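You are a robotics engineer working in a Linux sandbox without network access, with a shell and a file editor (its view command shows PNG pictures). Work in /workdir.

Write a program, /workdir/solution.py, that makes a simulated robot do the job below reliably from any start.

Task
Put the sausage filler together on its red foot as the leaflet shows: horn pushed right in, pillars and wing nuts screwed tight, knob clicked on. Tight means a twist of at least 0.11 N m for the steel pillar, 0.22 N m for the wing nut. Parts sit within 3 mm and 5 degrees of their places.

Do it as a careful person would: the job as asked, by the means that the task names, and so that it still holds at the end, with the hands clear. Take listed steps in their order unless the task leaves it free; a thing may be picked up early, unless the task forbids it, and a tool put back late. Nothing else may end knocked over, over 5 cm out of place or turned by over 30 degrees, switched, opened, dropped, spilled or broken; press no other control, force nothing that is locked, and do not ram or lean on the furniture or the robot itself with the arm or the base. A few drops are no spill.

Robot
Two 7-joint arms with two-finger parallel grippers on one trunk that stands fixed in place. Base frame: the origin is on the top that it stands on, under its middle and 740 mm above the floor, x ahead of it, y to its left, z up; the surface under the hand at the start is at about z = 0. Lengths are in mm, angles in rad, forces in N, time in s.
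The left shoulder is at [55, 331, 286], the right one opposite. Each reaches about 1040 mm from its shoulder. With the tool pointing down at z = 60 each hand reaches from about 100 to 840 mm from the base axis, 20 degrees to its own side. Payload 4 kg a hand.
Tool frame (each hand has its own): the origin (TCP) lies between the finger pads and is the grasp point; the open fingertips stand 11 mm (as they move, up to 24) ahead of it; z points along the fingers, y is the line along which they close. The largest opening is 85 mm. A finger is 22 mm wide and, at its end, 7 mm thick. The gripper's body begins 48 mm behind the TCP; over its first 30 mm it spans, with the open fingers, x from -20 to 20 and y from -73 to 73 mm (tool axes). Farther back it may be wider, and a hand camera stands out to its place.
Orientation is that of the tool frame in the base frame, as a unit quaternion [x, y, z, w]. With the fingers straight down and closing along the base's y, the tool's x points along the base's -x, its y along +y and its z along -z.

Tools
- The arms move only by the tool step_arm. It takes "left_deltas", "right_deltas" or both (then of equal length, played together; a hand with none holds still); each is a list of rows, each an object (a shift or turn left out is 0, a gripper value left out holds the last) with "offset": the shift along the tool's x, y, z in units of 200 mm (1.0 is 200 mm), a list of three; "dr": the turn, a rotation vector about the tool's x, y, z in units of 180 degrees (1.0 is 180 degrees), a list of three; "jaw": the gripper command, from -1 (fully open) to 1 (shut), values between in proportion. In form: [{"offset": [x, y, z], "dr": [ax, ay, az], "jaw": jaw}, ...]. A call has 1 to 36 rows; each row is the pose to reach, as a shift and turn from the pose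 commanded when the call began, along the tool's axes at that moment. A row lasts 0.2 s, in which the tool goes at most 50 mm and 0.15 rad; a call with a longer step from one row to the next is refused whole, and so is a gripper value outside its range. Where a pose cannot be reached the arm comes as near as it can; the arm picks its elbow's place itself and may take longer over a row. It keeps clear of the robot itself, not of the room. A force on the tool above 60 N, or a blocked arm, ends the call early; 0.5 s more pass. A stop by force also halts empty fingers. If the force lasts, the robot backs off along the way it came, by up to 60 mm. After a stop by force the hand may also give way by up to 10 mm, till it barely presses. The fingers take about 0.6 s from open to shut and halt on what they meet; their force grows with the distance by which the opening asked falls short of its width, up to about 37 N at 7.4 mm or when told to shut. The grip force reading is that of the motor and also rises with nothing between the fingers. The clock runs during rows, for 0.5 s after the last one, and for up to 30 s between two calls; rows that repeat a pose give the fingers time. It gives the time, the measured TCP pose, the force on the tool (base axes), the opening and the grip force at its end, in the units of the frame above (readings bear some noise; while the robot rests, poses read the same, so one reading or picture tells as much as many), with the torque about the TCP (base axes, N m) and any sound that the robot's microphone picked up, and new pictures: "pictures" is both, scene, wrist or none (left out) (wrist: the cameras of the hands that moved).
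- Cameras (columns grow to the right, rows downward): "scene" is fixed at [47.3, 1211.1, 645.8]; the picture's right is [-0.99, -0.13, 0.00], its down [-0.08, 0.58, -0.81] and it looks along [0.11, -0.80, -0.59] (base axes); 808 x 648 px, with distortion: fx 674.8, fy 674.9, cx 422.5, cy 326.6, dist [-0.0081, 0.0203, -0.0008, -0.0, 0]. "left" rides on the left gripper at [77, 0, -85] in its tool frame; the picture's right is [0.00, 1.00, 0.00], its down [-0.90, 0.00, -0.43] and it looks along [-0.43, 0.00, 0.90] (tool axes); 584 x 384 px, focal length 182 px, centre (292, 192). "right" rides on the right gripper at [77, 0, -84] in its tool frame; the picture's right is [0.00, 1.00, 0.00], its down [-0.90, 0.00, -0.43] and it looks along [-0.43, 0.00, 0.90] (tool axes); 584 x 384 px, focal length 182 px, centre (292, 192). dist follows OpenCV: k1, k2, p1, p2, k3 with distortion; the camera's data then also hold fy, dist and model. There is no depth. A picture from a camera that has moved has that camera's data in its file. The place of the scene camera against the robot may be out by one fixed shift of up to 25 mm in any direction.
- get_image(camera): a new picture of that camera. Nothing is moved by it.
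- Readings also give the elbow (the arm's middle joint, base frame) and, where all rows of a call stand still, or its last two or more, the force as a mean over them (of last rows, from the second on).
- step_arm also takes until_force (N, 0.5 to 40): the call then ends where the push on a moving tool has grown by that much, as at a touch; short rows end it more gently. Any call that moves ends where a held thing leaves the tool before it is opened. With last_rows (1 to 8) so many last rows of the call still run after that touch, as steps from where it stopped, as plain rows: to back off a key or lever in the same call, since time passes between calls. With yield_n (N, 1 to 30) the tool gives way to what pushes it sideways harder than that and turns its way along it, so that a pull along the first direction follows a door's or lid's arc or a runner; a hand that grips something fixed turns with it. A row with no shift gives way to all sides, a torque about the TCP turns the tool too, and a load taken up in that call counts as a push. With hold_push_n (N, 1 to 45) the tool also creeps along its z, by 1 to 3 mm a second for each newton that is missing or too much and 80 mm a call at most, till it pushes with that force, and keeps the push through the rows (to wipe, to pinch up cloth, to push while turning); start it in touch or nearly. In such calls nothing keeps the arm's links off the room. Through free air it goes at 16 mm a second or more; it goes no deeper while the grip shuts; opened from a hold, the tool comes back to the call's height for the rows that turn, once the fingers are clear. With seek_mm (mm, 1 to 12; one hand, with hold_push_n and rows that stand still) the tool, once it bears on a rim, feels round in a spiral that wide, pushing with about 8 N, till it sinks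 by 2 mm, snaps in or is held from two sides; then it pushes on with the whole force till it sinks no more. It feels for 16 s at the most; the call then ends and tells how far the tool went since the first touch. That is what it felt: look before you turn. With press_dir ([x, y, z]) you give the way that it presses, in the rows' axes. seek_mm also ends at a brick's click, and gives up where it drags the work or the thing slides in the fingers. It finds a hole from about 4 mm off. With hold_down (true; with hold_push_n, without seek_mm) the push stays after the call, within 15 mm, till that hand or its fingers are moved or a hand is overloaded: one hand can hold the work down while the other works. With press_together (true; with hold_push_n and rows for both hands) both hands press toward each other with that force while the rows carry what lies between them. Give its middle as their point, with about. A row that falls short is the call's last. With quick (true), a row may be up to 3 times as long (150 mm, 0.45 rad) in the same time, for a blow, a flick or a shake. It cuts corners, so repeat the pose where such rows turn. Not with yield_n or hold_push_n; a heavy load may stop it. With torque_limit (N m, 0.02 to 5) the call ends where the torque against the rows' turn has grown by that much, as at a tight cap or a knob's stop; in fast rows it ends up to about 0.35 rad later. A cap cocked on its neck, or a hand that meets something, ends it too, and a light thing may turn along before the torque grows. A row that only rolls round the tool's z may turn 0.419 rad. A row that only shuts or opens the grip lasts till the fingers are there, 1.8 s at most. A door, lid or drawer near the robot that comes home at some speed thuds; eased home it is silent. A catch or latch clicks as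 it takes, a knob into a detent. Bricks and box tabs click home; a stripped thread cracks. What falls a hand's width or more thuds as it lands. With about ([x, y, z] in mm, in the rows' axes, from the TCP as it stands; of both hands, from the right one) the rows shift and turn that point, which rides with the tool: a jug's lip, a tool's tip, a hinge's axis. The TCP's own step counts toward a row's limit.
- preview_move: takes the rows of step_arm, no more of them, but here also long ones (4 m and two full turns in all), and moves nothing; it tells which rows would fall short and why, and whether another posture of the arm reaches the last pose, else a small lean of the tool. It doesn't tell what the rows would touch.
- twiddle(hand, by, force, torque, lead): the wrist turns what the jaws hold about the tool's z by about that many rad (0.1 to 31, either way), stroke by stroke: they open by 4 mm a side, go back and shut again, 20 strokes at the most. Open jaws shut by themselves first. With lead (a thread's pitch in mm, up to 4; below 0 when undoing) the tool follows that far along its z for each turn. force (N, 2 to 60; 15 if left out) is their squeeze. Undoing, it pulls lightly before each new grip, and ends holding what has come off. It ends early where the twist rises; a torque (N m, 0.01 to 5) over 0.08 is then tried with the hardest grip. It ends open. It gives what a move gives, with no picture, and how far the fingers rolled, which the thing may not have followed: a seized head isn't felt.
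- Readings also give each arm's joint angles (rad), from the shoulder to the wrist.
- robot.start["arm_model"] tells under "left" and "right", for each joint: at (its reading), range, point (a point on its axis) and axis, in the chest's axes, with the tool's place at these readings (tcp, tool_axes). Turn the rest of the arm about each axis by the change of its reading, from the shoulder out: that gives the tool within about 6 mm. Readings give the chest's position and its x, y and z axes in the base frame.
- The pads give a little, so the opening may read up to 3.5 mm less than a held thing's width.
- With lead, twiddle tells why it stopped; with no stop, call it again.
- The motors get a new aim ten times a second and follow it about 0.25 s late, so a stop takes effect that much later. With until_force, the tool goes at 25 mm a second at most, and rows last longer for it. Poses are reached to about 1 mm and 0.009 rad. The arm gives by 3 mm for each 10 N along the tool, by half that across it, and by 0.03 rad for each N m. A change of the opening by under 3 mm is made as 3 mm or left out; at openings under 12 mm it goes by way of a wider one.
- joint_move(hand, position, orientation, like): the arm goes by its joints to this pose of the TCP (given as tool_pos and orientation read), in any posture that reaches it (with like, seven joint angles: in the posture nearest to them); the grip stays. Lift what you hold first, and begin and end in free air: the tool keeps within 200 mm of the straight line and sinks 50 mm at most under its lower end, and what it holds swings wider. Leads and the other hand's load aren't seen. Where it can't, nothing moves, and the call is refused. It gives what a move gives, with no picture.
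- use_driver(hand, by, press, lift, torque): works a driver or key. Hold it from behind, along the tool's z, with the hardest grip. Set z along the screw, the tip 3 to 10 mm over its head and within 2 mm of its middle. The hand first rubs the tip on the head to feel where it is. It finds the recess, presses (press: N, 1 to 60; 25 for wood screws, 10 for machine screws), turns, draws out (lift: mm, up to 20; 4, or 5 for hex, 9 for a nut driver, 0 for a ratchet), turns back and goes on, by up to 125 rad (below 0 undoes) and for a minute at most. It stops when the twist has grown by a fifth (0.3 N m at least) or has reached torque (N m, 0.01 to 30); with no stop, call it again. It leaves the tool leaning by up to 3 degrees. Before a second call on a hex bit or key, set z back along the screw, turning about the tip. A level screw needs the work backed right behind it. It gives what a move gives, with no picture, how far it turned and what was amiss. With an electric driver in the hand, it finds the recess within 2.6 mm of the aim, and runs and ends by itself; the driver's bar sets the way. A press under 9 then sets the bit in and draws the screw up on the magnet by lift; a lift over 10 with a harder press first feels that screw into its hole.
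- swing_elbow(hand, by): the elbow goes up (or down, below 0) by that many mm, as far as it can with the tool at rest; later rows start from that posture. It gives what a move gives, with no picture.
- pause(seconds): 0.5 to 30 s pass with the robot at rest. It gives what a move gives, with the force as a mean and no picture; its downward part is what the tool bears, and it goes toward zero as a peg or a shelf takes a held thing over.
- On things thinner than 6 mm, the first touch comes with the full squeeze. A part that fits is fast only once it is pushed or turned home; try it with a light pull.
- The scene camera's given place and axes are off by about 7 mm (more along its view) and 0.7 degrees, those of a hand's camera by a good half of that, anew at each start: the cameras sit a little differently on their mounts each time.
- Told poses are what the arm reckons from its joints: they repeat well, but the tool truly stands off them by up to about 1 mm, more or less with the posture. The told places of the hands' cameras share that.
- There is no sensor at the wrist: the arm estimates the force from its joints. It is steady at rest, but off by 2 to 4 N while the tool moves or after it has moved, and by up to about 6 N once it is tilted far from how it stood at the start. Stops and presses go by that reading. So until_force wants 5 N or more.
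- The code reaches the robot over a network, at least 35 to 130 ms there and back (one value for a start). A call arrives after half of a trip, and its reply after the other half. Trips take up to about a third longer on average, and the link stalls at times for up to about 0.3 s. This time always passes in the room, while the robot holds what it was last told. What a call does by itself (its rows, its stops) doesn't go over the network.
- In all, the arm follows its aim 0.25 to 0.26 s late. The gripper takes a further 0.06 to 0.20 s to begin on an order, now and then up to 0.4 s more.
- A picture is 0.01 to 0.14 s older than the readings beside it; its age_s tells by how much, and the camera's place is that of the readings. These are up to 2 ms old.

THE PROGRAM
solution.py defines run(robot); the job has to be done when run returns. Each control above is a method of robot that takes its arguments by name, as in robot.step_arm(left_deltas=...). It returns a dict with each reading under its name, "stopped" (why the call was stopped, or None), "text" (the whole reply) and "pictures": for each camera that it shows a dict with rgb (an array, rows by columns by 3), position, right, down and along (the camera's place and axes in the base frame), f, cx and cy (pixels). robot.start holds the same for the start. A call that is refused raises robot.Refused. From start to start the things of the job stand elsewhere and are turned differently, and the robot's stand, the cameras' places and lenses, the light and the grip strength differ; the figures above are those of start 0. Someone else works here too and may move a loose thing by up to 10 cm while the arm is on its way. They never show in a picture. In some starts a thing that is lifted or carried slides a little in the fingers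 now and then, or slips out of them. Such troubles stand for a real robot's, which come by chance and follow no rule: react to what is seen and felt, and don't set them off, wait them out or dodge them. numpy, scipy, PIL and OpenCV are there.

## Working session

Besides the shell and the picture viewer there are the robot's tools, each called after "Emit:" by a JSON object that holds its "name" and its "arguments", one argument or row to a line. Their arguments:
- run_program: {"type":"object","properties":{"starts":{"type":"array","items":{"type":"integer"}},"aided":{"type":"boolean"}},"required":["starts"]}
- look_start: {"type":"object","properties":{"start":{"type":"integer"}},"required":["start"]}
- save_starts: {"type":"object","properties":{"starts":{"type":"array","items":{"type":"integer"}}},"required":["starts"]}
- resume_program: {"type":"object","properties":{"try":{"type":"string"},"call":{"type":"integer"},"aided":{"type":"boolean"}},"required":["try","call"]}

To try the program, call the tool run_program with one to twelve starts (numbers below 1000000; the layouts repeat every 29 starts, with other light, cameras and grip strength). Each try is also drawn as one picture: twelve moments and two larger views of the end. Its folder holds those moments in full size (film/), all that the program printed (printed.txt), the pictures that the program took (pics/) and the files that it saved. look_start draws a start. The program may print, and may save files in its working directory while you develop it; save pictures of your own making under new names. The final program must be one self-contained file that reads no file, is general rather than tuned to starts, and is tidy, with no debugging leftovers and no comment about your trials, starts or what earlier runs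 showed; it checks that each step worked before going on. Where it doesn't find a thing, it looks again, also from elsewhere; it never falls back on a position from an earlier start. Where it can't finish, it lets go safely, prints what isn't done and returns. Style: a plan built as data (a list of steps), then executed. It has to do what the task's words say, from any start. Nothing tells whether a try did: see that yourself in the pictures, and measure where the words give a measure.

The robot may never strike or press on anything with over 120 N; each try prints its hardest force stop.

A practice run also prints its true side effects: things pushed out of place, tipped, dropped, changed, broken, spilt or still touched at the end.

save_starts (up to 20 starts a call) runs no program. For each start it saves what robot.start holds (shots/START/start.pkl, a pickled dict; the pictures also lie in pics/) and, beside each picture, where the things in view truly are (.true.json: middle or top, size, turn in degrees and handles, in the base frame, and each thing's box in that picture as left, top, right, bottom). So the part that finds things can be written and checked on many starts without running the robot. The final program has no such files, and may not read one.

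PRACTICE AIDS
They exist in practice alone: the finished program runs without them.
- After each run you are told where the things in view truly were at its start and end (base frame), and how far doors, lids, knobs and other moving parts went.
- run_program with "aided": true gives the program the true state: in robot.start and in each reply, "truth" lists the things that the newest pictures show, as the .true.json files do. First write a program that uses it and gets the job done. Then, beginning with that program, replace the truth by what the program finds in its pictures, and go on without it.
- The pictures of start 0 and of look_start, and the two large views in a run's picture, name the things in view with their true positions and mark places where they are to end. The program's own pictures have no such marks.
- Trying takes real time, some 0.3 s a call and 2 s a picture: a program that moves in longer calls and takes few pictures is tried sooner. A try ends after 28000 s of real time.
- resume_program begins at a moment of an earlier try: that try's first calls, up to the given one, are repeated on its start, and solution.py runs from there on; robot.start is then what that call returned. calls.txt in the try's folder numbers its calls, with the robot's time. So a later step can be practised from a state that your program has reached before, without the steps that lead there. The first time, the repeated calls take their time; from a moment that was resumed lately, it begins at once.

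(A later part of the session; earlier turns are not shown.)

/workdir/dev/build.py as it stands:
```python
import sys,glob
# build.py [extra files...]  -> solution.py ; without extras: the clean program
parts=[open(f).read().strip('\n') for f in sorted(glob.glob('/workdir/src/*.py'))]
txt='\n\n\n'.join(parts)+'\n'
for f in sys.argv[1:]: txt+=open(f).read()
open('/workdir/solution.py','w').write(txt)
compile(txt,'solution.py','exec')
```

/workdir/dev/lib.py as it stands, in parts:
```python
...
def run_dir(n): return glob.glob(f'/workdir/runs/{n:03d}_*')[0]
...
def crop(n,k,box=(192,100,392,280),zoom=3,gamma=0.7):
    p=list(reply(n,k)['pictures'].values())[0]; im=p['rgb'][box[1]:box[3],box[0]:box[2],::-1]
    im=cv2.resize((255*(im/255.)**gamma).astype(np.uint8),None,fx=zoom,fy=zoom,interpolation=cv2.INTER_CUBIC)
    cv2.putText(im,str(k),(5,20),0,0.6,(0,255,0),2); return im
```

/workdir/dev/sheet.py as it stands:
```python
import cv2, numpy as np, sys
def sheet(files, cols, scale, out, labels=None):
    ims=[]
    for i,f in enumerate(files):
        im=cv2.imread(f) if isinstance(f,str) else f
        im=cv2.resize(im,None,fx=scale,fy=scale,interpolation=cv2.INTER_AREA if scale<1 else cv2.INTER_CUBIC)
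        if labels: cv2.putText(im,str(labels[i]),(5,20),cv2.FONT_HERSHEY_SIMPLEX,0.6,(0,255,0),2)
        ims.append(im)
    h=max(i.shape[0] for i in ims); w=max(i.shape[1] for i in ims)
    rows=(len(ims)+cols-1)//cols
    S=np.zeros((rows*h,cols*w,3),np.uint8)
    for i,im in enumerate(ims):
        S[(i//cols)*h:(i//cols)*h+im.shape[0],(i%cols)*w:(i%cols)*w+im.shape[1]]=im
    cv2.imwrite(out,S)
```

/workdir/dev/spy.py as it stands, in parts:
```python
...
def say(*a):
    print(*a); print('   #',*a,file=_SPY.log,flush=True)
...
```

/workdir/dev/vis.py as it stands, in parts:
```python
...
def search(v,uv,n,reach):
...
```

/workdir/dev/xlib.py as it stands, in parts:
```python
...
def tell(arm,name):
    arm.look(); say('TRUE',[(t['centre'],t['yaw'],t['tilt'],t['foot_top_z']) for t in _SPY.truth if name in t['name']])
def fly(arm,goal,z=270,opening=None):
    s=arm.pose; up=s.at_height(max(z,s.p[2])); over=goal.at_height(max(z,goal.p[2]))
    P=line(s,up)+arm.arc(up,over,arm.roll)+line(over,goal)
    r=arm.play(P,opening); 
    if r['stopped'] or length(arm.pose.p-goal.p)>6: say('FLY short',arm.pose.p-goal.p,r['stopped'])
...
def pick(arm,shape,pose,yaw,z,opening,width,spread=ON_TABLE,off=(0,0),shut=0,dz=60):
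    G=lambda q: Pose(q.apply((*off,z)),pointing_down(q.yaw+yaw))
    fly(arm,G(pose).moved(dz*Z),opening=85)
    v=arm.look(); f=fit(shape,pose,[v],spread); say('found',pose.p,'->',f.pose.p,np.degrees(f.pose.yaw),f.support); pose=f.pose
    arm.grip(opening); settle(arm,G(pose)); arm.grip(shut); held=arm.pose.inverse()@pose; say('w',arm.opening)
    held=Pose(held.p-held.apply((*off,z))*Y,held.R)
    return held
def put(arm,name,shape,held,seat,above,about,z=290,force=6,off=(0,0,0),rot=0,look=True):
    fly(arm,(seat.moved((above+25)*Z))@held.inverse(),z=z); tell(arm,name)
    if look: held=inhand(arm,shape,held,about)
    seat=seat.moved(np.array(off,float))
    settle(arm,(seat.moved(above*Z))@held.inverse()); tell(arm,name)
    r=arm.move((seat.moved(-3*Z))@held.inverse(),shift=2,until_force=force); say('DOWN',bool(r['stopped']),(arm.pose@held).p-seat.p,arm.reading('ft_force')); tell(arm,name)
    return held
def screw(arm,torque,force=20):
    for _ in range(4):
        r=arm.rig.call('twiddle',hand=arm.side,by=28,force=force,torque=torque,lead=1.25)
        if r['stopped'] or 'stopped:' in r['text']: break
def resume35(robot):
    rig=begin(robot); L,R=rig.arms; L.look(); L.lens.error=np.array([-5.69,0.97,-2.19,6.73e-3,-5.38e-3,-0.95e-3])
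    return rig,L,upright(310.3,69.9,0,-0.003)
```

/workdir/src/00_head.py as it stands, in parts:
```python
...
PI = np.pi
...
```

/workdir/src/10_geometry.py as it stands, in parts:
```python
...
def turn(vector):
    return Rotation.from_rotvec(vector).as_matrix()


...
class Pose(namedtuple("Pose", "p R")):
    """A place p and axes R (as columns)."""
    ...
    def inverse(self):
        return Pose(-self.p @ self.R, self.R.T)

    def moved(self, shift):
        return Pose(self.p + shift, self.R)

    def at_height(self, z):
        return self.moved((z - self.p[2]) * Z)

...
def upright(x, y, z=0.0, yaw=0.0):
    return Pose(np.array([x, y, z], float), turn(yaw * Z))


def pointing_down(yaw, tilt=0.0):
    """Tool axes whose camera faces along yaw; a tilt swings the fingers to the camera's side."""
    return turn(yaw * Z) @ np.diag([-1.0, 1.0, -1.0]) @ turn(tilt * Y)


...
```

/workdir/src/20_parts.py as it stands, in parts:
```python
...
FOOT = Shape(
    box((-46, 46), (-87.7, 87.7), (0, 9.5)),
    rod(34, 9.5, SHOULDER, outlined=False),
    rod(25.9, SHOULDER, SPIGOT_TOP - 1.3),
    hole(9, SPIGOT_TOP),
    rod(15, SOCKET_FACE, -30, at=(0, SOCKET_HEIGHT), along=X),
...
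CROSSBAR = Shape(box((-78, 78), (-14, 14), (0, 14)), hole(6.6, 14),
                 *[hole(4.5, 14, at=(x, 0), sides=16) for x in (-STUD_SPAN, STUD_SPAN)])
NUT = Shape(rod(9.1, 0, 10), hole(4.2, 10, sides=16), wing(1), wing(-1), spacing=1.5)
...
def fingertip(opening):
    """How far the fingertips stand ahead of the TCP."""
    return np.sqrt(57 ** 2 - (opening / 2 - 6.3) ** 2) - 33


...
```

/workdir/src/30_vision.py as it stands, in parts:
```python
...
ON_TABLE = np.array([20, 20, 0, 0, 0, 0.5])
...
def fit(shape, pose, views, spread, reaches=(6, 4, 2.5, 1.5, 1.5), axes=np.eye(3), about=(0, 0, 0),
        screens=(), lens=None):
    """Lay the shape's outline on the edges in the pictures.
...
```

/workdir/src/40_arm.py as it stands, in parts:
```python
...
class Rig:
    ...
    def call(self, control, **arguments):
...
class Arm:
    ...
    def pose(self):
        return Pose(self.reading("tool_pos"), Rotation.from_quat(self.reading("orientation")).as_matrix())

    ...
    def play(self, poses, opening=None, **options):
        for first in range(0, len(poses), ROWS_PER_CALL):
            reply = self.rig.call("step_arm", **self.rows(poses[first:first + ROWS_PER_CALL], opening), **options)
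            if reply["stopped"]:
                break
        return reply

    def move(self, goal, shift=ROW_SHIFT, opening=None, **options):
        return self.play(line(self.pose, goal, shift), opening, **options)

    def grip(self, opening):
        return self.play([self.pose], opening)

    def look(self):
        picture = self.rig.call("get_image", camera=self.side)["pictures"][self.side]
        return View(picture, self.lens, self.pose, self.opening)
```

Emit:
{"name": "resume_program", "arguments": {
  "try": "016_start35",
  "call": 67,
  "aided": true
}}

```text
start 35: the program ran to its end; ended at 330 s after 56 calls; force stops 0; side effects: none; picture: runs/017_start35/film.png
truly, at the start (base frame, mm): orange seal ring middle [350.0, -174.0, 4.0], turned -66.0 degrees; steel barrel middle [182.0, 3.0, 45.0], turned -58.0 degrees; white piston middle [350.0, -59.0, 66.0], turned -83.0 degrees; red crossbar middle [224.0, 185.0, 7.0], turned 80.0 degrees; rubber buffer middle [431.0, 51.0, 7.0], turned -4.0 degrees; white filling horn middle [270.0, 323.0, 13.0], turned -125.0 degrees; steel pillar middle [352.0, 219.0, 88.0], turned -94.0 degrees; steel pillar middle [411.0, 215.0, 88.0], turned -94.0 degrees; wing nut middle [173.0, 397.0, 11.0], turned 56.0 degrees; wing nut middle [374.0, 378.0, 11.0], turned 58.0 degrees; wooden push knob middle [457.0, -257.0, 17.0], turned 73.0 degrees; pillar block middle [381.0, 217.0, 13.0], turned -4.0 degrees; sausage filler leaflet middle [575.0, 25.0, 133.0], turned -90.0 degrees; green resistor block middle [364.0, -296.0, 11.0], turned -87.0 degrees; clear front panel middle [372.0, 525.0, 112.0], turned 90.0 degrees; notched end panel middle [412.0, 525.0, 112.0], turned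 90.0 degrees
truly, at the end (base frame, mm): orange seal ring middle [309.0, 70.0, 59.0], turned 23.0 degrees; steel barrel middle [310.0, 70.0, 108.0], turned -58.0 degrees; white piston middle [309.0, 70.0, 141.0], turned -83.0 degrees; red crossbar middle [224.0, 185.0, 7.0], turned 80.0 degrees; rubber buffer middle [431.0, 51.0, 7.0], turned -4.0 degrees; white filling horn middle [270.0, 323.0, 13.0], turned -125.0 degrees; steel pillar middle [310.0, 8.0, 103.0], turned -85.0 degrees; steel pillar middle [310.0, 132.0, 102.0], turned -86.0 degrees; wing nut middle [173.0, 397.0, 11.0], turned 56.0 degrees; wing nut middle [374.0, 378.0, 11.0], turned 58.0 degrees; wooden push knob middle [457.0, -257.0, 17.0], turned 73.0 degrees; pillar block middle [380.0, 218.0, 13.0], turned -4.0 degrees; sausage filler leaflet middle [575.0, 25.0, 133.0], turned -90.0 degrees
keys ['stopped', 'text', 't', 'chest position', 'chest axes', 'taken', 'truth', 'pictures', 'arm_model']
held [  0.4  -27.49  27.41] -> [  0.26 -27.09  27.73] [-4.04 -1.06  0.01] 0.5042749664346107
TRUE [([311.0, 70.0, 108.0], 23.0, 1, [104.0, 113.0])]
settle err [-0.29  0.43  0.09] [-5.39 -3.29 -7.51]
TRUE [([309.0, 70.0, 83.0], 22.0, 1, [78.0, 87.0])]
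DOWN True [0.38 0.18 1.76] [ 0.  -1.1  3.1]
TRUE [([310.0, 70.0, 76.0], 23.0, 1, [71.0, 81.0])]
TRUE [([309.0, 70.0, 59.0], 23.0, 0, [55.0, 63.0])]
TRUE [([309.0, 70.0, 59.0], 23.0, 0, [55.0, 63.0])]
found [182.   3.   0.] -> [182.76   2.35   0.  ] -0.0 0.8028130231153613
settle err [ 0.24 -0.15  0.6 ] [-5.66  5.66 -2.83]
w 57.3
TRUE [([309.0, 71.0, 150.0], -58.0, 0, [105.0, 195.0])]
held [-0.62 -0.46 82.59] -> [-0.74 -0.77 83.21] [2.58 5.61 1.31] 0.5391439352133301
settle err [-0.01 -0.07 -0.32] [ 0.02 -2.58 -1.11]
TRUE [([310.0, 70.0, 125.0], -58.0, 0, [80.0, 171.0])]
DOWN False [0.19 0.39 0.39] [0.7 2.6 7. ]
TRUE [([310.0, 70.0, 108.0], -58.0, 0, [63.0, 153.0])]
TRUE [([309.0, 70.0, 59.0], 23.0, 0, [55.0, 63.0])]
TRUE [([310.0, 70.0, 108.0], -57.0, 0, [63.0, 153.0])]
TRUE [([310.0, 70.0, 108.0], -57.0, 0, [63.0, 153.0])]
found [350. -59.   0.] -> [350.9 -58.9   0. ] -0.0 0.55241688221299
settle err [-0.6 -0.7 -0.2] [ 1.41 -4.24 -2.83]
w 12.0
TRUE [([311.0, 71.0, 249.0], -83.0, 0, [183.0, 316.0])]
held [ -0.53   0.51 120.  ] -> [ -0.16  -0.62 119.87] [6.92 7.99 0.55] 0.3763004356914052
settle err [ 0.31 -0.01  0.13] [ 0.47 -1.21 -6.07]
TRUE [([310.0, 69.0, 224.0], -83.0, 0, [158.0, 290.0])]
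DOWN True [ 0.05 -0.16  1.23] [0.5 0.8 2.2]
TRUE [([309.0, 69.0, 141.0], -83.0, 0, [75.0, 207.0])]
TRUE [([309.0, 70.0, 141.0], -83.0, 0, [75.0, 207.0])]
TRUE [([309.0, 70.0, 141.0], -83.0, 0, [75.0, 207.0])]
```

```bash
cd /workdir
cat > dev/x1.py <<'E'
def run(robot):
    rig,arm,foot=resume35(robot)
    held=pick(arm,CROSSBAR,upright(224,185,0,np.radians(80)),0,fingertip(28)+2,50,28)
    held=put(arm,'crossbar',CROSSBAR,held,foot@upright(0,0,153.5,PI/2),60,(0,0,7),z=330,force=8)
    arm.grip(44); tell(arm,'crossbar'); arm.move(arm.pose.moved(100*Z)); tell(arm,'crossbar'); tell(arm,'piston')
    nut=upright(374,378,0,np.radians(58))
    held=pick(arm,NUT,nut,0,24+11,30,4)
    tell(arm,'wing nut')
    held=put(arm,'wing nut',NUT,held,foot@upright(0,62,167.5,0),12,(0,0,15),z=300)
E
python3 dev/build.py dev/spy.py dev/xlib.py dev/x1.py; tail -1 runs/017_start35/calls.txt
```

```text
123 329.7 s get_image
```

Emit:
{"name": "resume_program", "arguments": {
  "try": "017_start35",
  "call": 123,
  "aided": true
}}

```text
start 35: the program ran to its end; ended at 369 s after 39 calls; force stops 0; side effects: wj wing1 is still touched; picture: runs/018_start35/film.png
truly, at the start (base frame, mm): orange seal ring middle [350.0, -174.0, 4.0], turned -66.0 degrees; steel barrel middle [182.0, 3.0, 45.0], turned -58.0 degrees; white piston middle [350.0, -59.0, 66.0], turned -83.0 degrees; red crossbar middle [224.0, 185.0, 7.0], turned 80.0 degrees; rubber buffer middle [431.0, 51.0, 7.0], turned -4.0 degrees; white filling horn middle [270.0, 323.0, 13.0], turned -125.0 degrees; steel pillar middle [352.0, 219.0, 88.0], turned -94.0 degrees; steel pillar middle [411.0, 215.0, 88.0], turned -94.0 degrees; wing nut middle [173.0, 397.0, 11.0], turned 56.0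 degrees; wing nut middle [374.0, 378.0, 11.0], turned 58.0 degrees; wooden push knob middle [457.0, -257.0, 17.0], turned 73.0 degrees; pillar block middle [381.0, 217.0, 13.0], turned -4.0 degrees; sausage filler leaflet middle [575.0, 25.0, 133.0], turned -90.0 degrees; green resistor block middle [364.0, -296.0, 11.0], turned -87.0 degrees; clear front panel middle [372.0, 525.0, 112.0], turned 90.0 degrees; notched end panel middle [412.0, 525.0, 112.0], turned 90.0 degrees
truly, at the end (base frame, mm): orange seal ring middle [309.0, 70.0, 59.0], turned 23.0 degrees; steel barrel middle [310.0, 70.0, 108.0], turned -58.0 degrees; white piston middle [310.0, 70.0, 141.0], turned -83.0 degrees; red crossbar middle [221.0, 185.0, 7.0], turned 80.0 degrees; rubber buffer middle [431.0, 51.0, 7.0], turned -4.0 degrees; white filling horn middle [270.0, 323.0, 13.0], turned -125.0 degrees; steel pillar middle [310.0, 8.0, 103.0], turned -85.0 degrees; steel pillar middle [310.0, 132.0, 102.0], turned -86.0 degrees; wing nut middle [173.0, 397.0, 11.0], turned 56.0 degrees; wing nut middle [310.0, 132.0, 185.0], turned 0.0 degrees; wooden push knob middle [457.0, -257.0, 17.0], turned 73.0 degrees; pillar block middle [380.0, 218.0, 13.0], turned -4.0 degrees; sausage filler leaflet middle [575.0, 25.0, 133.0], turned -90.0 degrees; white back panel middle [332.0, 525.0, 112.0], turned 90.0 degrees; clear front panel middle [372.0, 525.0, 112.0], turned 90.0 degrees; notched end panel middle [412.0, 525.0, 112.0], turned 90.0 degrees
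keys ['stopped', 'text', 't', 'chest position', 'chest axes', 'taken', 'truth', 'pictures', 'arm_model']
found [224. 185.   0.] -> [224.63 184.97   0.  ] 79.28352145665066 0.7561851700232438
settle err [ 2.87 -2.77 12.12] [7.96 9.19 4.44]
w 0.0
TRUE [([221.0, 185.0, 7.0], 80.0, 0, [0.0, 14.0])]
held [-1.81 -0.27 37.84] -> [-3.28 -0.27 37.92] [ -0.26 -28.31 -17.45] 0.1900687806109911
settle err [-0.68  0.44  0.72] [-1.8  -0.4  -3.92]
TRUE [([221.0, 185.0, 7.0], 80.0, 0, [0.0, 14.0])]
DOWN True [ 0.15  0.07 39.52] [-1.1  0.3  0.7]
TRUE [([221.0, 185.0, 7.0], 80.0, 0, [0.0, 14.0])]
TRUE [([221.0, 185.0, 7.0], 80.0, 0, [0.0, 14.0])]
TRUE [([221.0, 185.0, 7.0], 80.0, 0, [0.0, 14.0])]
TRUE [([310.0, 70.0, 141.0], -83.0, 0, [75.0, 207.0])]
found [374. 378.   0.] -> [373.77 378.09   0.  ] 56.561516933332776 0.5243291520852453
settle err [-0.27  0.21  0.  ] [ 2.84 -5.28  0.02]
w 3.9
TRUE [([173.0, 397.0, 11.0], 56.0, 0, [0.0, 21.0]), ([374.0, 378.0, 11.0], 57.0, 1, [0.0, 21.0])]
TRUE [([173.0, 397.0, 11.0], 56.0, 0, [0.0, 21.0]), ([311.0, 132.0, 215.0], 0.0, 1, [204.0, 225.0])]
held [ 0.21  0.1  35.4 ] -> [-0.04  0.16 35.4 ] [-0.48  3.49  3.27] 0.41301524561126335
settle err [ 0.06  0.04 -0.3 ] [-6.68  0.76  3.67]
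TRUE [([173.0, 397.0, 11.0], 56.0, 0, [0.0, 21.0]), ([310.0, 131.0, 190.0], 0.0, 1, [179.0, 200.0])]
DOWN True [-0.07  0.22  6.8 ] [-1.7  2.8  2.3]
TRUE [([173.0, 397.0, 11.0], 56.0, 0, [0.0, 21.0]), ([310.0, 132.0, 185.0], 0.0, 0, [174.0, 195.0])]
```

```bash
cd /workdir && head -16 runs/018_start35/spy.txt | cut -c1-420; cd dev; python3 -c "
from lib import *
import os
print(sorted(f for f in os.listdir(run_dir(18)) if f.endswith('pkl')))
"
```

```text
   # keys ['stopped', 'text', 't', 'chest position', 'chest axes', 'taken', 'truth', 'pictures', 'arm_model']
1 None get_image {'camera': 'left'}   taken
2 333.0 step_arm {'left_deltas': 10} p=[223.4, 186.3, 85.0] F=[1.1, 0.2, 2.9] T=[-0.03, -0.09, 0.03] w=85.1 g=0.1 q7=0.585 
3 None get_image {'camera': 'left'}   taken
   # found [224. 185.   0.] -> [224.63 184.97   0.  ] 79.28352145665066 0.7561851700232438
4 334.2 step_arm {'left_deltas': 1} p=[223.9, 185.5, 85.6] F=[0.2, -0.2, 2.5] T=[-0.04, -0.16, -0.07] w=49.9 g=0.0 q7=0.581 
5 338.2 step_arm {'left_deltas': 2} p=[225.4, 184.2, 50.8] F=[1.7, 2.1, 2.1] T=[-0.18, 0.19, -0.06] w=49.9 g=0.1 q7=-0.567 left hand out of reach, approached as far as the arm can: row 2 (row 2: joint 4 at its end (1 is at the shoulder); short by 18.0 mm and 0.017 rad)
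6 338.9 step_arm {'left_deltas': 1} p=[227.0, 183.3, 40.9] F=[-0.5, 1.7, 2.3] T=[-0.22, -0.05, -0.07] w=49.9 g=0.1 q7=-0.595 left hand out of reach, approached as far as the arm can: row 1 (row 1: joint 4 at its end (1 is at the shoulder); short by 12.0 mm and 0.017 rad)
7 339.7 step_arm {'left_deltas': 1} p=[227.5, 182.2, 37.6] F=[0.9, 2.4, 2.7] T=[-0.34, 0.07, -0.09] w=49.9 g=0.1 q7=-0.607 left hand out of reach, approached as far as the arm can: row 1 (row 1: joint 4 at its end (1 is at the shoulder); short by 12.0 mm and 0.017 rad)
   # settle err [ 2.87 -2.77 12.12] [7.96 9.19 4.44]
8 340.8 step_arm {'left_deltas': 1} p=[227.3, 182.4, 37.8] F=[0.5, 1.6, 2.5] T=[-0.25, 0.01, -0.08] w=0.0 g=30.0 q7=-0.607 
   # w 0.0
9 344.0 step_arm {'left_deltas': 13} p=[309.2, 67.4, 275.6] F=[-0.1, 1.3, 3.0] T=[-0.27, -0.09, -0.07] w=0.0 g=29.3 q7=-0.166 
10 None get_image {'camera': 'left'}   taken
   # TRUE [([221.0, 185.0, 7.0], 80.0, 0, [0.0, 14.0])]
11 None get_image {'camera': 'left'}   taken
['r0001.pkl', 'r0003.pkl', 'r0010.pkl', 'r0011.pkl', 'r0015.pkl', 'r0017.pkl', 'r0019.pkl', 'r0021.pkl', 'r0022.pkl', 'r0024.pkl', 'r0030.pkl', 'r0032.pkl', 'r0033.pkl', 'r0037.pkl', 'r0039.pkl', 'start.pkl']
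```

View /workdir/runs/018_start35/film.png

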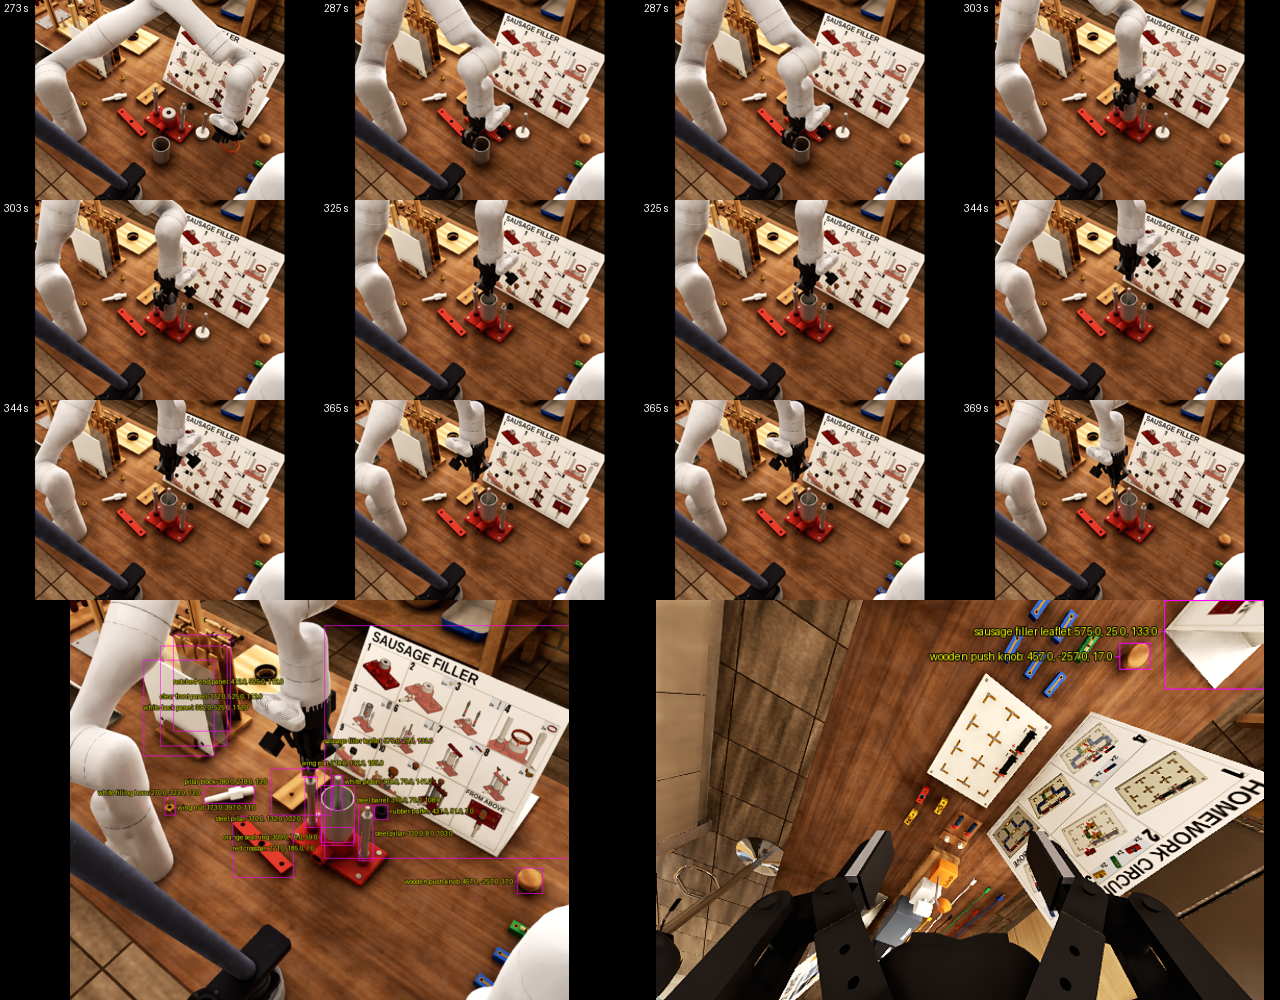

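```bash
cd /workdir && cat > dev/x1.py <<'E'
def run(robot):
    rig,arm,foot=resume35(robot); L,R=rig.arms
    fly(L,Pose(np.array([250,600,420.]),pointing_down(1)),z=420)
    arm=R
    held=pick(arm,CROSSBAR,upright(224,185,0,np.radians(80)),0,fingertip(28)+2,50,28)
    fly(arm,(foot@upright(0,0,240,PI/2))@held.inverse(),z=330)
    v=arm.look(); f=fit(FOOT,foot,[v],ON_TABLE); say('foot',f.pose.p,f.pose.yaw,f.support)
    held=put(arm,'crossbar',CROSSBAR,held,f.pose@upright(0,0,153.5,PI/2),60,(0,0,7),z=330,force=8)
    if (arm.pose@held).p[2]>160:
        r=arm.play([arm.pose]*2,hold_push_n=8,seek_mm=4); tell(arm,'crossbar'); say((arm.pose@held).p)
        r=arm.move((arm.pose@held).at_height(150)@held.inverse(),shift=2,until_force=8); tell(arm,'crossbar'); say((arm.pose@held).p)
E
python3 dev/build.py dev/spy.py dev/xlib.py dev/x1.py; tail -1 runs/017_start35/calls.txt
```

```text
123 329.7 s get_image
```

Emit:
{"name": "resume_program", "arguments": {
  "try": "017_start35",
  "call": 123,
  "aided": true
}}

```text
start 35: the program ran to its end; ended at 376 s after 24 calls; force stops 0; side effects: wj beam is still touched; picture: runs/019_start35/film.png
truly, at the start (base frame, mm): orange seal ring middle [350.0, -174.0, 4.0], turned -66.0 degrees; steel barrel middle [182.0, 3.0, 45.0], turned -58.0 degrees; white piston middle [350.0, -59.0, 66.0], turned -83.0 degrees; red crossbar middle [224.0, 185.0, 7.0], turned 80.0 degrees; rubber buffer middle [431.0, 51.0, 7.0], turned -4.0 degrees; white filling horn middle [270.0, 323.0, 13.0], turned -125.0 degrees; steel pillar middle [352.0, 219.0, 88.0], turned -94.0 degrees; steel pillar middle [411.0, 215.0, 88.0], turned -94.0 degrees; wing nut middle [173.0, 397.0, 11.0], turned 56.0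 degrees; wing nut middle [374.0, 378.0, 11.0], turned 58.0 degrees; wooden push knob middle [457.0, -257.0, 17.0], turned 73.0 degrees; pillar block middle [381.0, 217.0, 13.0], turned -4.0 degrees; sausage filler leaflet middle [575.0, 25.0, 133.0], turned -90.0 degrees; green resistor block middle [364.0, -296.0, 11.0], turned -87.0 degrees; clear front panel middle [372.0, 525.0, 112.0], turned 90.0 degrees; notched end panel middle [412.0, 525.0, 112.0], turned 90.0 degrees
truly, at the end (base frame, mm): orange seal ring middle [309.0, 70.0, 59.0], turned 23.0 degrees; steel barrel middle [310.0, 70.0, 108.0], turned -58.0 degrees; white piston middle [309.0, 70.0, 141.0], turned -83.0 degrees; red crossbar middle [306.0, 71.0, 214.0], turned 90.0 degrees; rubber buffer middle [431.0, 51.0, 7.0], turned -4.0 degrees; white filling horn middle [270.0, 323.0, 13.0], turned -125.0 degrees; steel pillar middle [310.0, 8.0, 103.0], turned -85.0 degrees; steel pillar middle [310.0, 132.0, 102.0], turned -86.0 degrees; wing nut middle [173.0, 397.0, 11.0], turned 56.0 degrees; wing nut middle [374.0, 378.0, 11.0], turned 58.0 degrees; wooden push knob middle [457.0, -257.0, 17.0], turned 73.0 degrees; pillar block middle [380.0, 218.0, 13.0], turned -4.0 degrees; sausage filler leaflet middle [575.0, 25.0, 133.0], turned -90.0 degrees; white back panel middle [332.0, 525.0, 112.0], turned 90.0 degrees; clear front panel middle [372.0, 525.0, 112.0], turned 90.0 degrees; notched end panel middle [412.0, 525.0, 112.0], turned 90.0 degrees
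keys ['stopped', 'text', 't', 'chest position', 'chest axes', 'taken', 'truth', 'pictures', 'arm_model']
found [224. 185.   0.] -> [223.61 184.26   0.  ] 79.269147247402 0.7786462953629987
settle err [-0.21 -0.06 -0.48] [0.   0.   4.69]
w 28.1
foot [307.32  69.58   0.  ] -0.011853398469364939 0.18029546099462568
TRUE [([307.0, 70.0, 245.0], 90.0, 0, [238.0, 252.0])]
held [-0.21  0.   25.2 ] -> [ 0.35  0.08 25.66] [-0.03  1.61  1.66] 0.5747875326891088
settle err [-0.5   0.11  0.84] [1.22 0.03 1.38]
TRUE [([307.0, 71.0, 222.0], 90.0, 0, [215.0, 229.0])]
DOWN True [-0.47  0.17 52.84] [ 0.3 -0.8  1.3]
TRUE [([307.0, 71.0, 214.0], 90.0, 0, [207.0, 221.0])]
TRUE [([307.0, 71.0, 214.0], 91.0, 0, [207.0, 221.0])]
[306.9   69.55 206.34]
TRUE [([306.0, 71.0, 214.0], 90.0, 1, [206.0, 222.0])]
[306.44  69.57 206.13]
```

```bash
cd /workdir && grep -E "seek|until" runs/019_start35/spy.txt | cut -c1-520; cd dev; python3 -c "
from lib import *
import os
ks=[int(f[1:5]) for f in sorted(os.listdir(run_dir(19))) if f.endswith('pkl') and f[0]=='r'];print(ks)
sheet([crop(19,k,(172,40,412,330),2) for k in ks[2:5:2]+ks[5:7]],4,0.8,'out/a.png')
"
```

```text
19 357.1 step_arm {'right_deltas': 32, 'until_force': 8} p=[307.0, 70.1, 232.0] F=[0.3, -0.8, 1.3] T=[-0.08, 0.12, 0.14] w=28.1 g=37.1 q7=-2.15 stopped in row 7 (right hand): the force on the tool changed by as much as was asked; the commanded pose now lies on the row's line, as far along as the tool got
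21 374.3 step_arm {'right_deltas': 2, 'hold_push_n': 8, 'seek_mm': 4} p=[306.9, 69.9, 232.0] F=[-0.8, -0.2, 6.4] T=[-0.06, 0.05, -0.06] w=28.1 g=37.0 q7=-2.15 the right tool went since the first touch: [-0.4, -0.4, -0.1]
23 375.6 step_arm {'right_deltas': 29, 'until_force': 8} p=[306.3, 69.7, 231.8] F=[0.1, -0.1, 0.0] T=[-0.06, -0.08, -0.02] w=28.1 g=36.8 q7=-2.164 stopped in row 3 (right hand): the force on the tool changed by as much as was asked; the commanded pose now lies on the row's line, as far along as the tool got
[1, 4, 11, 13, 14, 18, 20, 22, 24]
```

View /workdir/dev/out/a.png

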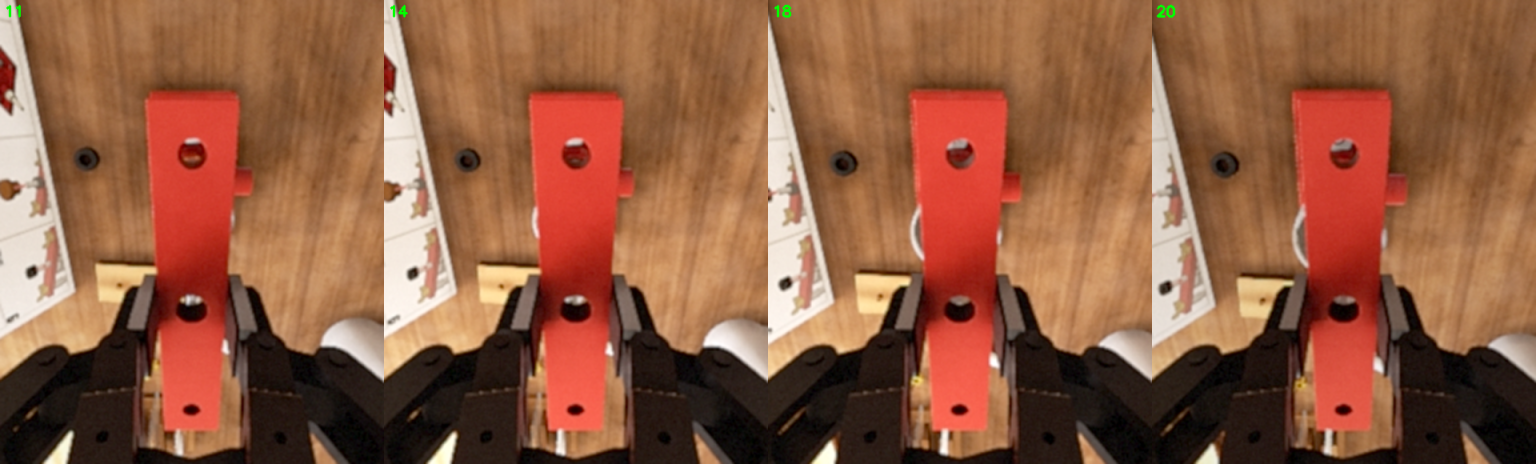

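```bash
cd /workdir
cat > dev/x1.py <<'E'
def run(robot):
    rig,arm,foot=resume35(robot); L,R=rig.arms; arm=R
    held=Pose(np.array([.35,.08,25.6]),np.diag([-1.,1,-1]))
    arm.move(arm.pose.moved(15*Z))
    held=put(arm,'crossbar',CROSSBAR,held,foot@upright(0,0,153.5,PI/2),60,(0,0,7),z=230,force=8)
    arm.grip(44); tell(arm,'crossbar'); arm.move(arm.pose.moved(100*Z)); tell(arm,'crossbar'); tell(arm,'piston')
    fly(R,Pose(np.array([250,-600,420.]),pointing_down(-1)),z=420); arm=L
    held=pick(arm,NUT,upright(374,378,0,np.radians(58)),0,24+11,30,4)
    held=put(arm,'wing nut',NUT,held,foot@upright(0,62,167.5,0),12,(0,0,15),z=300)
    r=arm.play([arm.pose]*2,hold_push_n=8,seek_mm=4); tell(arm,'wing nut'); say((arm.pose@held).p)
    r=rig.call('twiddle',hand='left',by=6,force=20,torque=0.3,lead=1.25); tell(arm,'wing nut')
    screw(arm,0.3); tell(arm,'wing nut')
E
python3 dev/build.py dev/spy.py dev/xlib.py dev/x1.py; tail -1 runs/019_start35/calls.txt
```

```text
147 375.6 s get_image
```

Emit:
{"name": "resume_program", "arguments": {
  "try": "019_start35",
  "call": 147,
  "aided": true
}}

```text
start 35: the program ran to its end; ended at 753 s after 42 calls; force stops 0; side effects: none; picture: runs/020_start35/film.png
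truly, at the start (base frame, mm): orange seal ring middle [350.0, -174.0, 4.0], turned -66.0 degrees; steel barrel middle [182.0, 3.0, 45.0], turned -58.0 degrees; white piston middle [350.0, -59.0, 66.0], turned -83.0 degrees; red crossbar middle [224.0, 185.0, 7.0], turned 80.0 degrees; rubber buffer middle [431.0, 51.0, 7.0], turned -4.0 degrees; white filling horn middle [270.0, 323.0, 13.0], turned -125.0 degrees; steel pillar middle [352.0, 219.0, 88.0], turned -94.0 degrees; steel pillar middle [411.0, 215.0, 88.0], turned -94.0 degrees; wing nut middle [173.0, 397.0, 11.0], turned 56.0 degrees; wing nut middle [374.0, 378.0, 11.0], turned 58.0 degrees; wooden push knob middle [457.0, -257.0, 17.0], turned 73.0 degrees; pillar block middle [381.0, 217.0, 13.0], turned -4.0 degrees; sausage filler leaflet middle [575.0, 25.0, 133.0], turned -90.0 degrees; green resistor block middle [364.0, -296.0, 11.0], turned -87.0 degrees; clear front panel middle [372.0, 525.0, 112.0], turned 90.0 degrees; notched end panel middle [412.0, 525.0, 112.0], turned 90.0 degrees
truly, at the end (base frame, mm): orange seal ring middle [309.0, 70.0, 59.0], turned 23.0 degrees; steel barrel middle [310.0, 70.0, 108.0], turned -58.0 degrees; white piston middle [309.0, 70.0, 141.0], turned -83.0 degrees; red crossbar middle [310.0, 70.0, 161.0], turned 90.0 degrees; rubber buffer middle [431.0, 51.0, 7.0], turned -4.0 degrees; white filling horn middle [270.0, 323.0, 13.0], turned -125.0 degrees; steel pillar middle [310.0, 8.0, 102.0], turned -90.0 degrees; steel pillar middle [310.0, 132.0, 102.0], turned -86.0 degrees; wing nut middle [173.0, 397.0, 11.0], turned 56.0 degrees; wing nut middle [310.0, 132.0, 184.0], turned -95.0 degrees; wooden push knob middle [457.0, -257.0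, 17.0], turned 73.0 degrees; pillar block middle [380.0, 218.0, 13.0], turned -4.0 degrees; sausage filler leaflet middle [575.0, 25.0, 133.0], turned -90.0 degrees; white back panel middle [332.0, 525.0, 112.0], turned 90.0 degrees; clear front panel middle [372.0, 525.0, 112.0], turned 90.0 degrees; notched end panel middle [412.0, 525.0, 112.0], turned 90.0 degrees
keys ['stopped', 'text', 't', 'chest position', 'chest axes', 'taken', 'truth', 'pictures', 'arm_model']
TRUE [([310.0, 72.0, 246.0], 90.0, 0, [239.0, 254.0])]
held [ 0.35  0.08 25.6 ] -> [ 0.05 -0.08 26.21] [-0.2   8.24  4.67] 0.622588399055518
settle err [ 0.49 -0.14 -0.11] [ 4.48  4.46 -0.24]
TRUE [([311.0, 71.0, 222.0], 90.0, 1, [214.0, 230.0])]
DOWN False [-0.02 -0.38 -1.11] [-0.2 -0.4  6.2]
TRUE [([310.0, 71.0, 161.0], 90.0, 0, [154.0, 168.0])]
TRUE [([310.0, 71.0, 161.0], 90.0, 0, [154.0, 168.0])]
TRUE [([310.0, 71.0, 161.0], 90.0, 0, [154.0, 168.0])]
TRUE [([309.0, 70.0, 141.0], -83.0, 0, [75.0, 207.0])]
found [374. 378.   0.] -> [374.1  377.96   0.  ] 56.792165459899174 0.5401536952228988
settle err [0.1  0.74 0.1 ] [-2.71  0.81 -5.77]
w 3.9
TRUE [([173.0, 397.0, 11.0], 56.0, 0, [0.0, 21.0]), ([311.0, 130.0, 213.0], 0.0, 0, [202.0, 224.0])]
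held [ 0.49  0.03 35.9 ] -> [-0.28  0.15 35.89] [ 0.02 -4.25  7.96] 0.43732283438087055
settle err [-0.35 -0.17  0.11] [ 0.77 -0.97  4.81]
TRUE [([173.0, 397.0, 11.0], 56.0, 0, [0.0, 21.0]), ([310.0, 131.0, 190.0], 0.0, 0, [179.0, 201.0])]
DOWN True [0.18 0.25 6.81] [ 0.4 -0.1  3.2]
TRUE [([173.0, 397.0, 11.0], 56.0, 0, [0.0, 21.0]), ([310.0, 132.0, 185.0], 0.0, 0, [174.0, 195.0])]
TRUE [([173.0, 397.0, 11.0], 56.0, 0, [0.0, 21.0]), ([310.0, 132.0, 185.0], -1.0, 0, [174.0, 195.0])]
[311.1  132.03 173.52]
TRUE [([173.0, 397.0, 11.0], 56.0, 0, [0.0, 21.0]), ([310.0, 132.0, 184.0], 15.0, 0, [174.0, 195.0])]
TRUE [([173.0, 397.0, 11.0], 56.0, 0, [0.0, 21.0]), ([310.0, 132.0, 184.0], -95.0, 0, [174.0, 195.0])]
```

```bash
cd /workdir && grep -E "seek|until|twiddle" runs/020_start35/spy.txt | cut -c1-420; cd dev; python3 -c "
from lib import *
import os
ks=[int(f[1:5]) for f in sorted(os.listdir(run_dir(20))) if f.endswith('pkl') and f[0]=='r'];print(ks)
sheet([crop(20,k,(232,150,352,260),4) for k in ks[-8:]],4,0.8,'out/a.png')
"
```

```text
10 387.1 step_arm {'right_deltas': 32, 'until_force': 8} p=[310.2, 69.5, 178.6] F=[-0.2, -0.4, 6.2] T=[-0.35, 0.24, 0.19] w=28.1 g=36.8 q7=-2.105 
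32 417.9 step_arm {'left_deltas': 8, 'until_force': 6} p=[310.6, 132.0, 210.2] F=[0.4, -0.1, 3.2] T=[-0.09, -0.17, 0.1] w=3.9 g=33.2 q7=2.051 stopped in row 5 (left hand): the force on the tool changed by as much as was asked; the commanded pose now lies on the row's line, as far along as the tool got
34 435.1 step_arm {'left_deltas': 2, 'hold_push_n': 8, 'seek_mm': 4} p=[310.6, 132.6, 209.4] F=[-4.4, 1.2, 10.5] T=[-0.23, -0.25, -0.12] w=3.9 g=33.2 q7=2.08 the left tool went since the first touch: [-0.1, 0.6, -0.6]
36 473.5 twiddle {'hand': 'left', 'by': 6, 'force': 20, 'torque': 0.3, 'lead': 1.25} p=[311.1, 132.6, 209.3] F=[-1.4, 0.7, 1.5] T=[-0.03, -0.2, -0.24] w=12.9 g=0.1 q7=1.627 fingers rolled: 6.004 | strokes: 4
38 533.9 twiddle {'hand': 'left', 'by': 28, 'force': 20, 'torque': 0.3, 'lead': 1.25} p=[310.9, 132.1, 209.0] F=[0.7, 1.1, 1.8] T=[-0.24, -0.17, -0.09] w=12.9 g=0.0 q7=3.063 fingers rolled: 11.345 | strokes: 5
39 611.8 twiddle {'hand': 'left', 'by': 28, 'force': 20, 'torque': 0.3, 'lead': 1.25} p=[310.7, 133.0, 209.1] F=[-0.4, 0.8, 0.1] T=[-0.21, -0.39, -0.18] w=12.9 g=0.0 q7=3.058 fingers rolled: 12.566 | strokes: 5
40 682.1 twiddle {'hand': 'left', 'by': 28, 'force': 20, 'torque': 0.3, 'lead': 1.25} p=[310.7, 132.0, 208.9] F=[0.8, -0.6, 2.8] T=[-0.15, -0.04, -0.28] w=12.9 g=0.0 q7=3.063 fingers rolled: 15.708 | strokes: 6
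41 752.7 twiddle {'hand': 'left', 'by': 28, 'force': 20, 'torque': 0.3, 'lead': 1.25} p=[311.4, 132.1, 209.0] F=[1.9, -0.2, 2.8] T=[-0.18, 0.46, -0.11] w=12.9 g=0.1 q7=3.06 fingers rolled: 12.566 | strokes: 5
[1, 4, 5, 9, 11, 13, 15, 16, 19, 26, 27, 31, 33, 35, 37, 42]
```

View /workdir/dev/out/a.png

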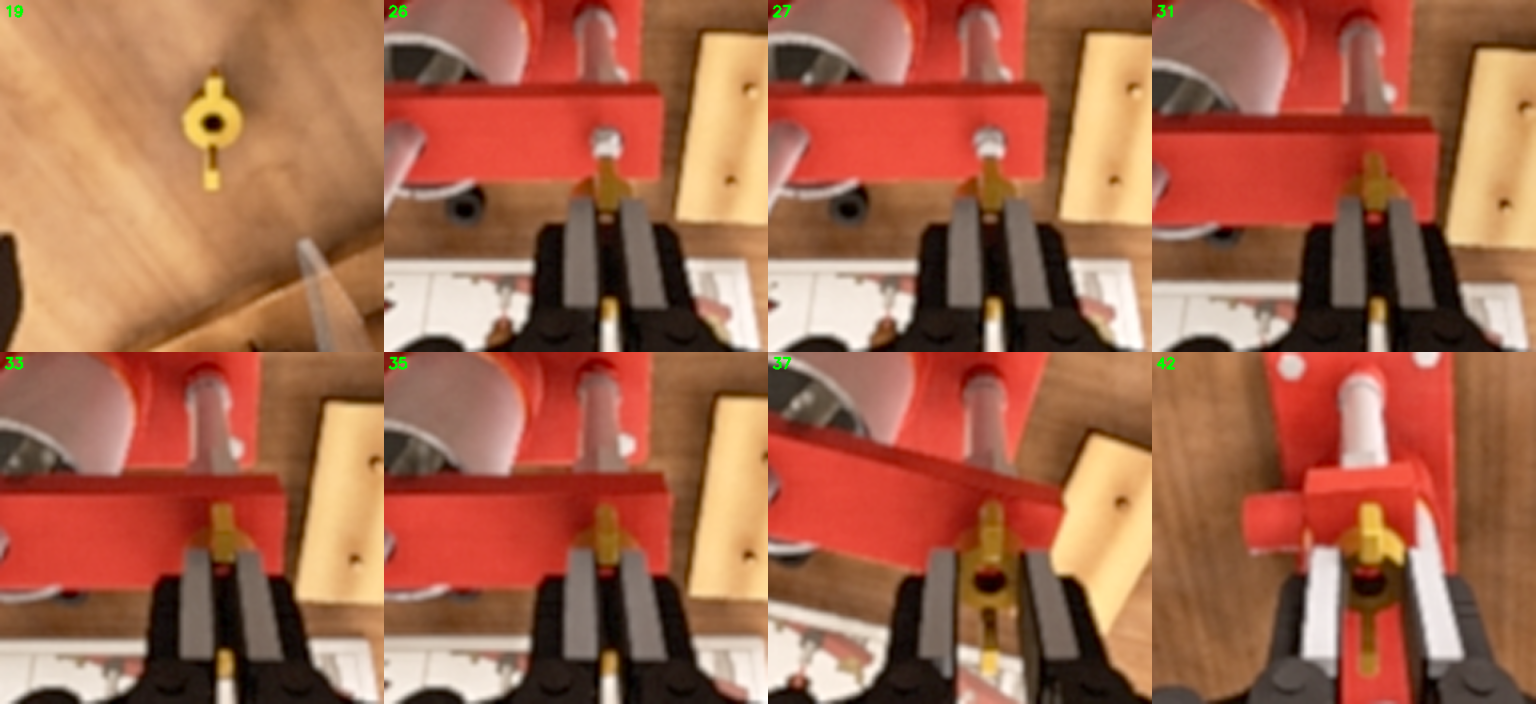

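```bash
cd /workdir
cat > dev/x1.py <<'E'
def spin(arm,by,step=0.2,**o):
    n=int(abs(by)/step+0.5); s=arm.pose
    return arm.play([Pose(s.p,s.R@turn(by*(k+1)/n*Z)) for k in range(n)],**o)
def run(robot):
    rig,arm,foot=resume35(robot); L,R=rig.arms
    arm.grip(40); arm.move(arm.pose.moved(20*Z)); spin(arm,-PI); arm.move(arm.pose.moved(-20*Z)); tell(arm,'wing nut')
    arm.grip(0); tell(arm,'wing nut')
    arm.play([arm.pose]*8,hold_push_n=8); tell(arm,'wing nut')
    spin(arm,3,0.1,hold_push_n=8); tell(arm,'wing nut')
    spin(arm,-5,0.14,hold_push_n=8); tell(arm,'wing nut')
    spin(arm,5,0.14,hold_push_n=15); tell(arm,'wing nut')
    arm.move(arm.pose.moved(6*Z),shift=1,until_force=8); tell(arm,'wing nut')
E
python3 dev/build.py dev/spy.py dev/xlib.py dev/x1.py; tail -1 runs/020_start35/calls.txt; grep -n "^3[56] " runs/020_start35/spy.txt | cut -c1-100
```

```text
189 752.8 s get_image
54:35 None get_image {'camera': 'left'}   taken
57:36 473.5 twiddle {'hand': 'left', 'by': 6, 'force': 20, 'torque': 0.3, 'lead': 1.25} p=[311.1, 13
```

Emit:
{"name": "resume_program", "arguments": {
  "try": "020_start35",
  "call": 189,
  "aided": true
}}

```text
start 35: the program ran to its end; ended at 789 s after 18 calls; force stops 0; side effects: wj wing1 is still touched; picture: runs/021_start35/film.png
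truly, at the start (base frame, mm): orange seal ring middle [350.0, -174.0, 4.0], turned -66.0 degrees; steel barrel middle [182.0, 3.0, 45.0], turned -58.0 degrees; white piston middle [350.0, -59.0, 66.0], turned -83.0 degrees; red crossbar middle [224.0, 185.0, 7.0], turned 80.0 degrees; rubber buffer middle [431.0, 51.0, 7.0], turned -4.0 degrees; white filling horn middle [270.0, 323.0, 13.0], turned -125.0 degrees; steel pillar middle [352.0, 219.0, 88.0], turned -94.0 degrees; steel pillar middle [411.0, 215.0, 88.0], turned -94.0 degrees; wing nut middle [173.0, 397.0, 11.0], turned 56.0 degrees; wing nut middle [374.0, 378.0, 11.0], turned 58.0 degrees; wooden push knob middle [457.0, -257.0, 17.0], turned 73.0 degrees; pillar block middle [381.0, 217.0, 13.0], turned -4.0 degrees; sausage filler leaflet middle [575.0, 25.0, 133.0], turned -90.0 degrees; green resistor block middle [364.0, -296.0, 11.0], turned -87.0 degrees; clear front panel middle [372.0, 525.0, 112.0], turned 90.0 degrees; notched end panel middle [412.0, 525.0, 112.0], turned 90.0 degrees
truly, at the end (base frame, mm): orange seal ring middle [309.0, 70.0, 59.0], turned 23.0 degrees; steel barrel middle [310.0, 70.0, 108.0], turned -58.0 degrees; white piston middle [309.0, 70.0, 141.0], turned -83.0 degrees; red crossbar middle [310.0, 70.0, 161.0], turned 90.0 degrees; rubber buffer middle [431.0, 51.0, 7.0], turned -4.0 degrees; white filling horn middle [270.0, 323.0, 13.0], turned -125.0 degrees; steel pillar middle [310.0, 8.0, 102.0], turned -90.0 degrees; steel pillar middle [310.0, 132.0, 103.0], turned -86.0 degrees; wing nut middle [173.0, 397.0, 11.0], turned 56.0 degrees; wing nut middle [310.0, 132.0, 183.0], turned 93.0 degrees; wooden push knob middle [457.0, -257.0,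 17.0], turned 73.0 degrees; pillar block middle [380.0, 218.0, 13.0], turned -4.0 degrees; sausage filler leaflet middle [575.0, 25.0, 133.0], turned -90.0 degrees; white back panel middle [332.0, 525.0, 112.0], turned 90.0 degrees; clear front panel middle [372.0, 525.0, 112.0], turned 90.0 degrees; notched end panel middle [412.0, 525.0, 112.0], turned 90.0 degrees
keys ['stopped', 'text', 't', 'chest position', 'chest axes', 'taken', 'truth', 'pictures', 'arm_model']
TRUE [([173.0, 397.0, 11.0], 56.0, 0, [0.0, 21.0]), ([310.0, 132.0, 184.0], -95.0, 0, [174.0, 195.0])]
TRUE [([173.0, 397.0, 11.0], 56.0, 0, [0.0, 21.0]), ([310.0, 132.0, 184.0], -95.0, 0, [174.0, 195.0])]
TRUE [([173.0, 397.0, 11.0], 56.0, 0, [0.0, 21.0]), ([310.0, 132.0, 184.0], -95.0, 0, [173.0, 195.0])]
TRUE [([173.0, 397.0, 11.0], 56.0, 0, [0.0, 21.0]), ([310.0, 132.0, 183.0], 93.0, 0, [173.0, 194.0])]
TRUE [([173.0, 397.0, 11.0], 56.0, 0, [0.0, 21.0]), ([310.0, 132.0, 184.0], 19.0, 0, [174.0, 195.0])]
TRUE [([173.0, 397.0, 11.0], 56.0, 0, [0.0, 21.0]), ([310.0, 132.0, 183.0], 93.0, 0, [173.0, 194.0])]
TRUE [([173.0, 397.0, 11.0], 56.0, 0, [0.0, 21.0]), ([310.0, 132.0, 183.0], 93.0, 0, [173.0, 194.0])]
```

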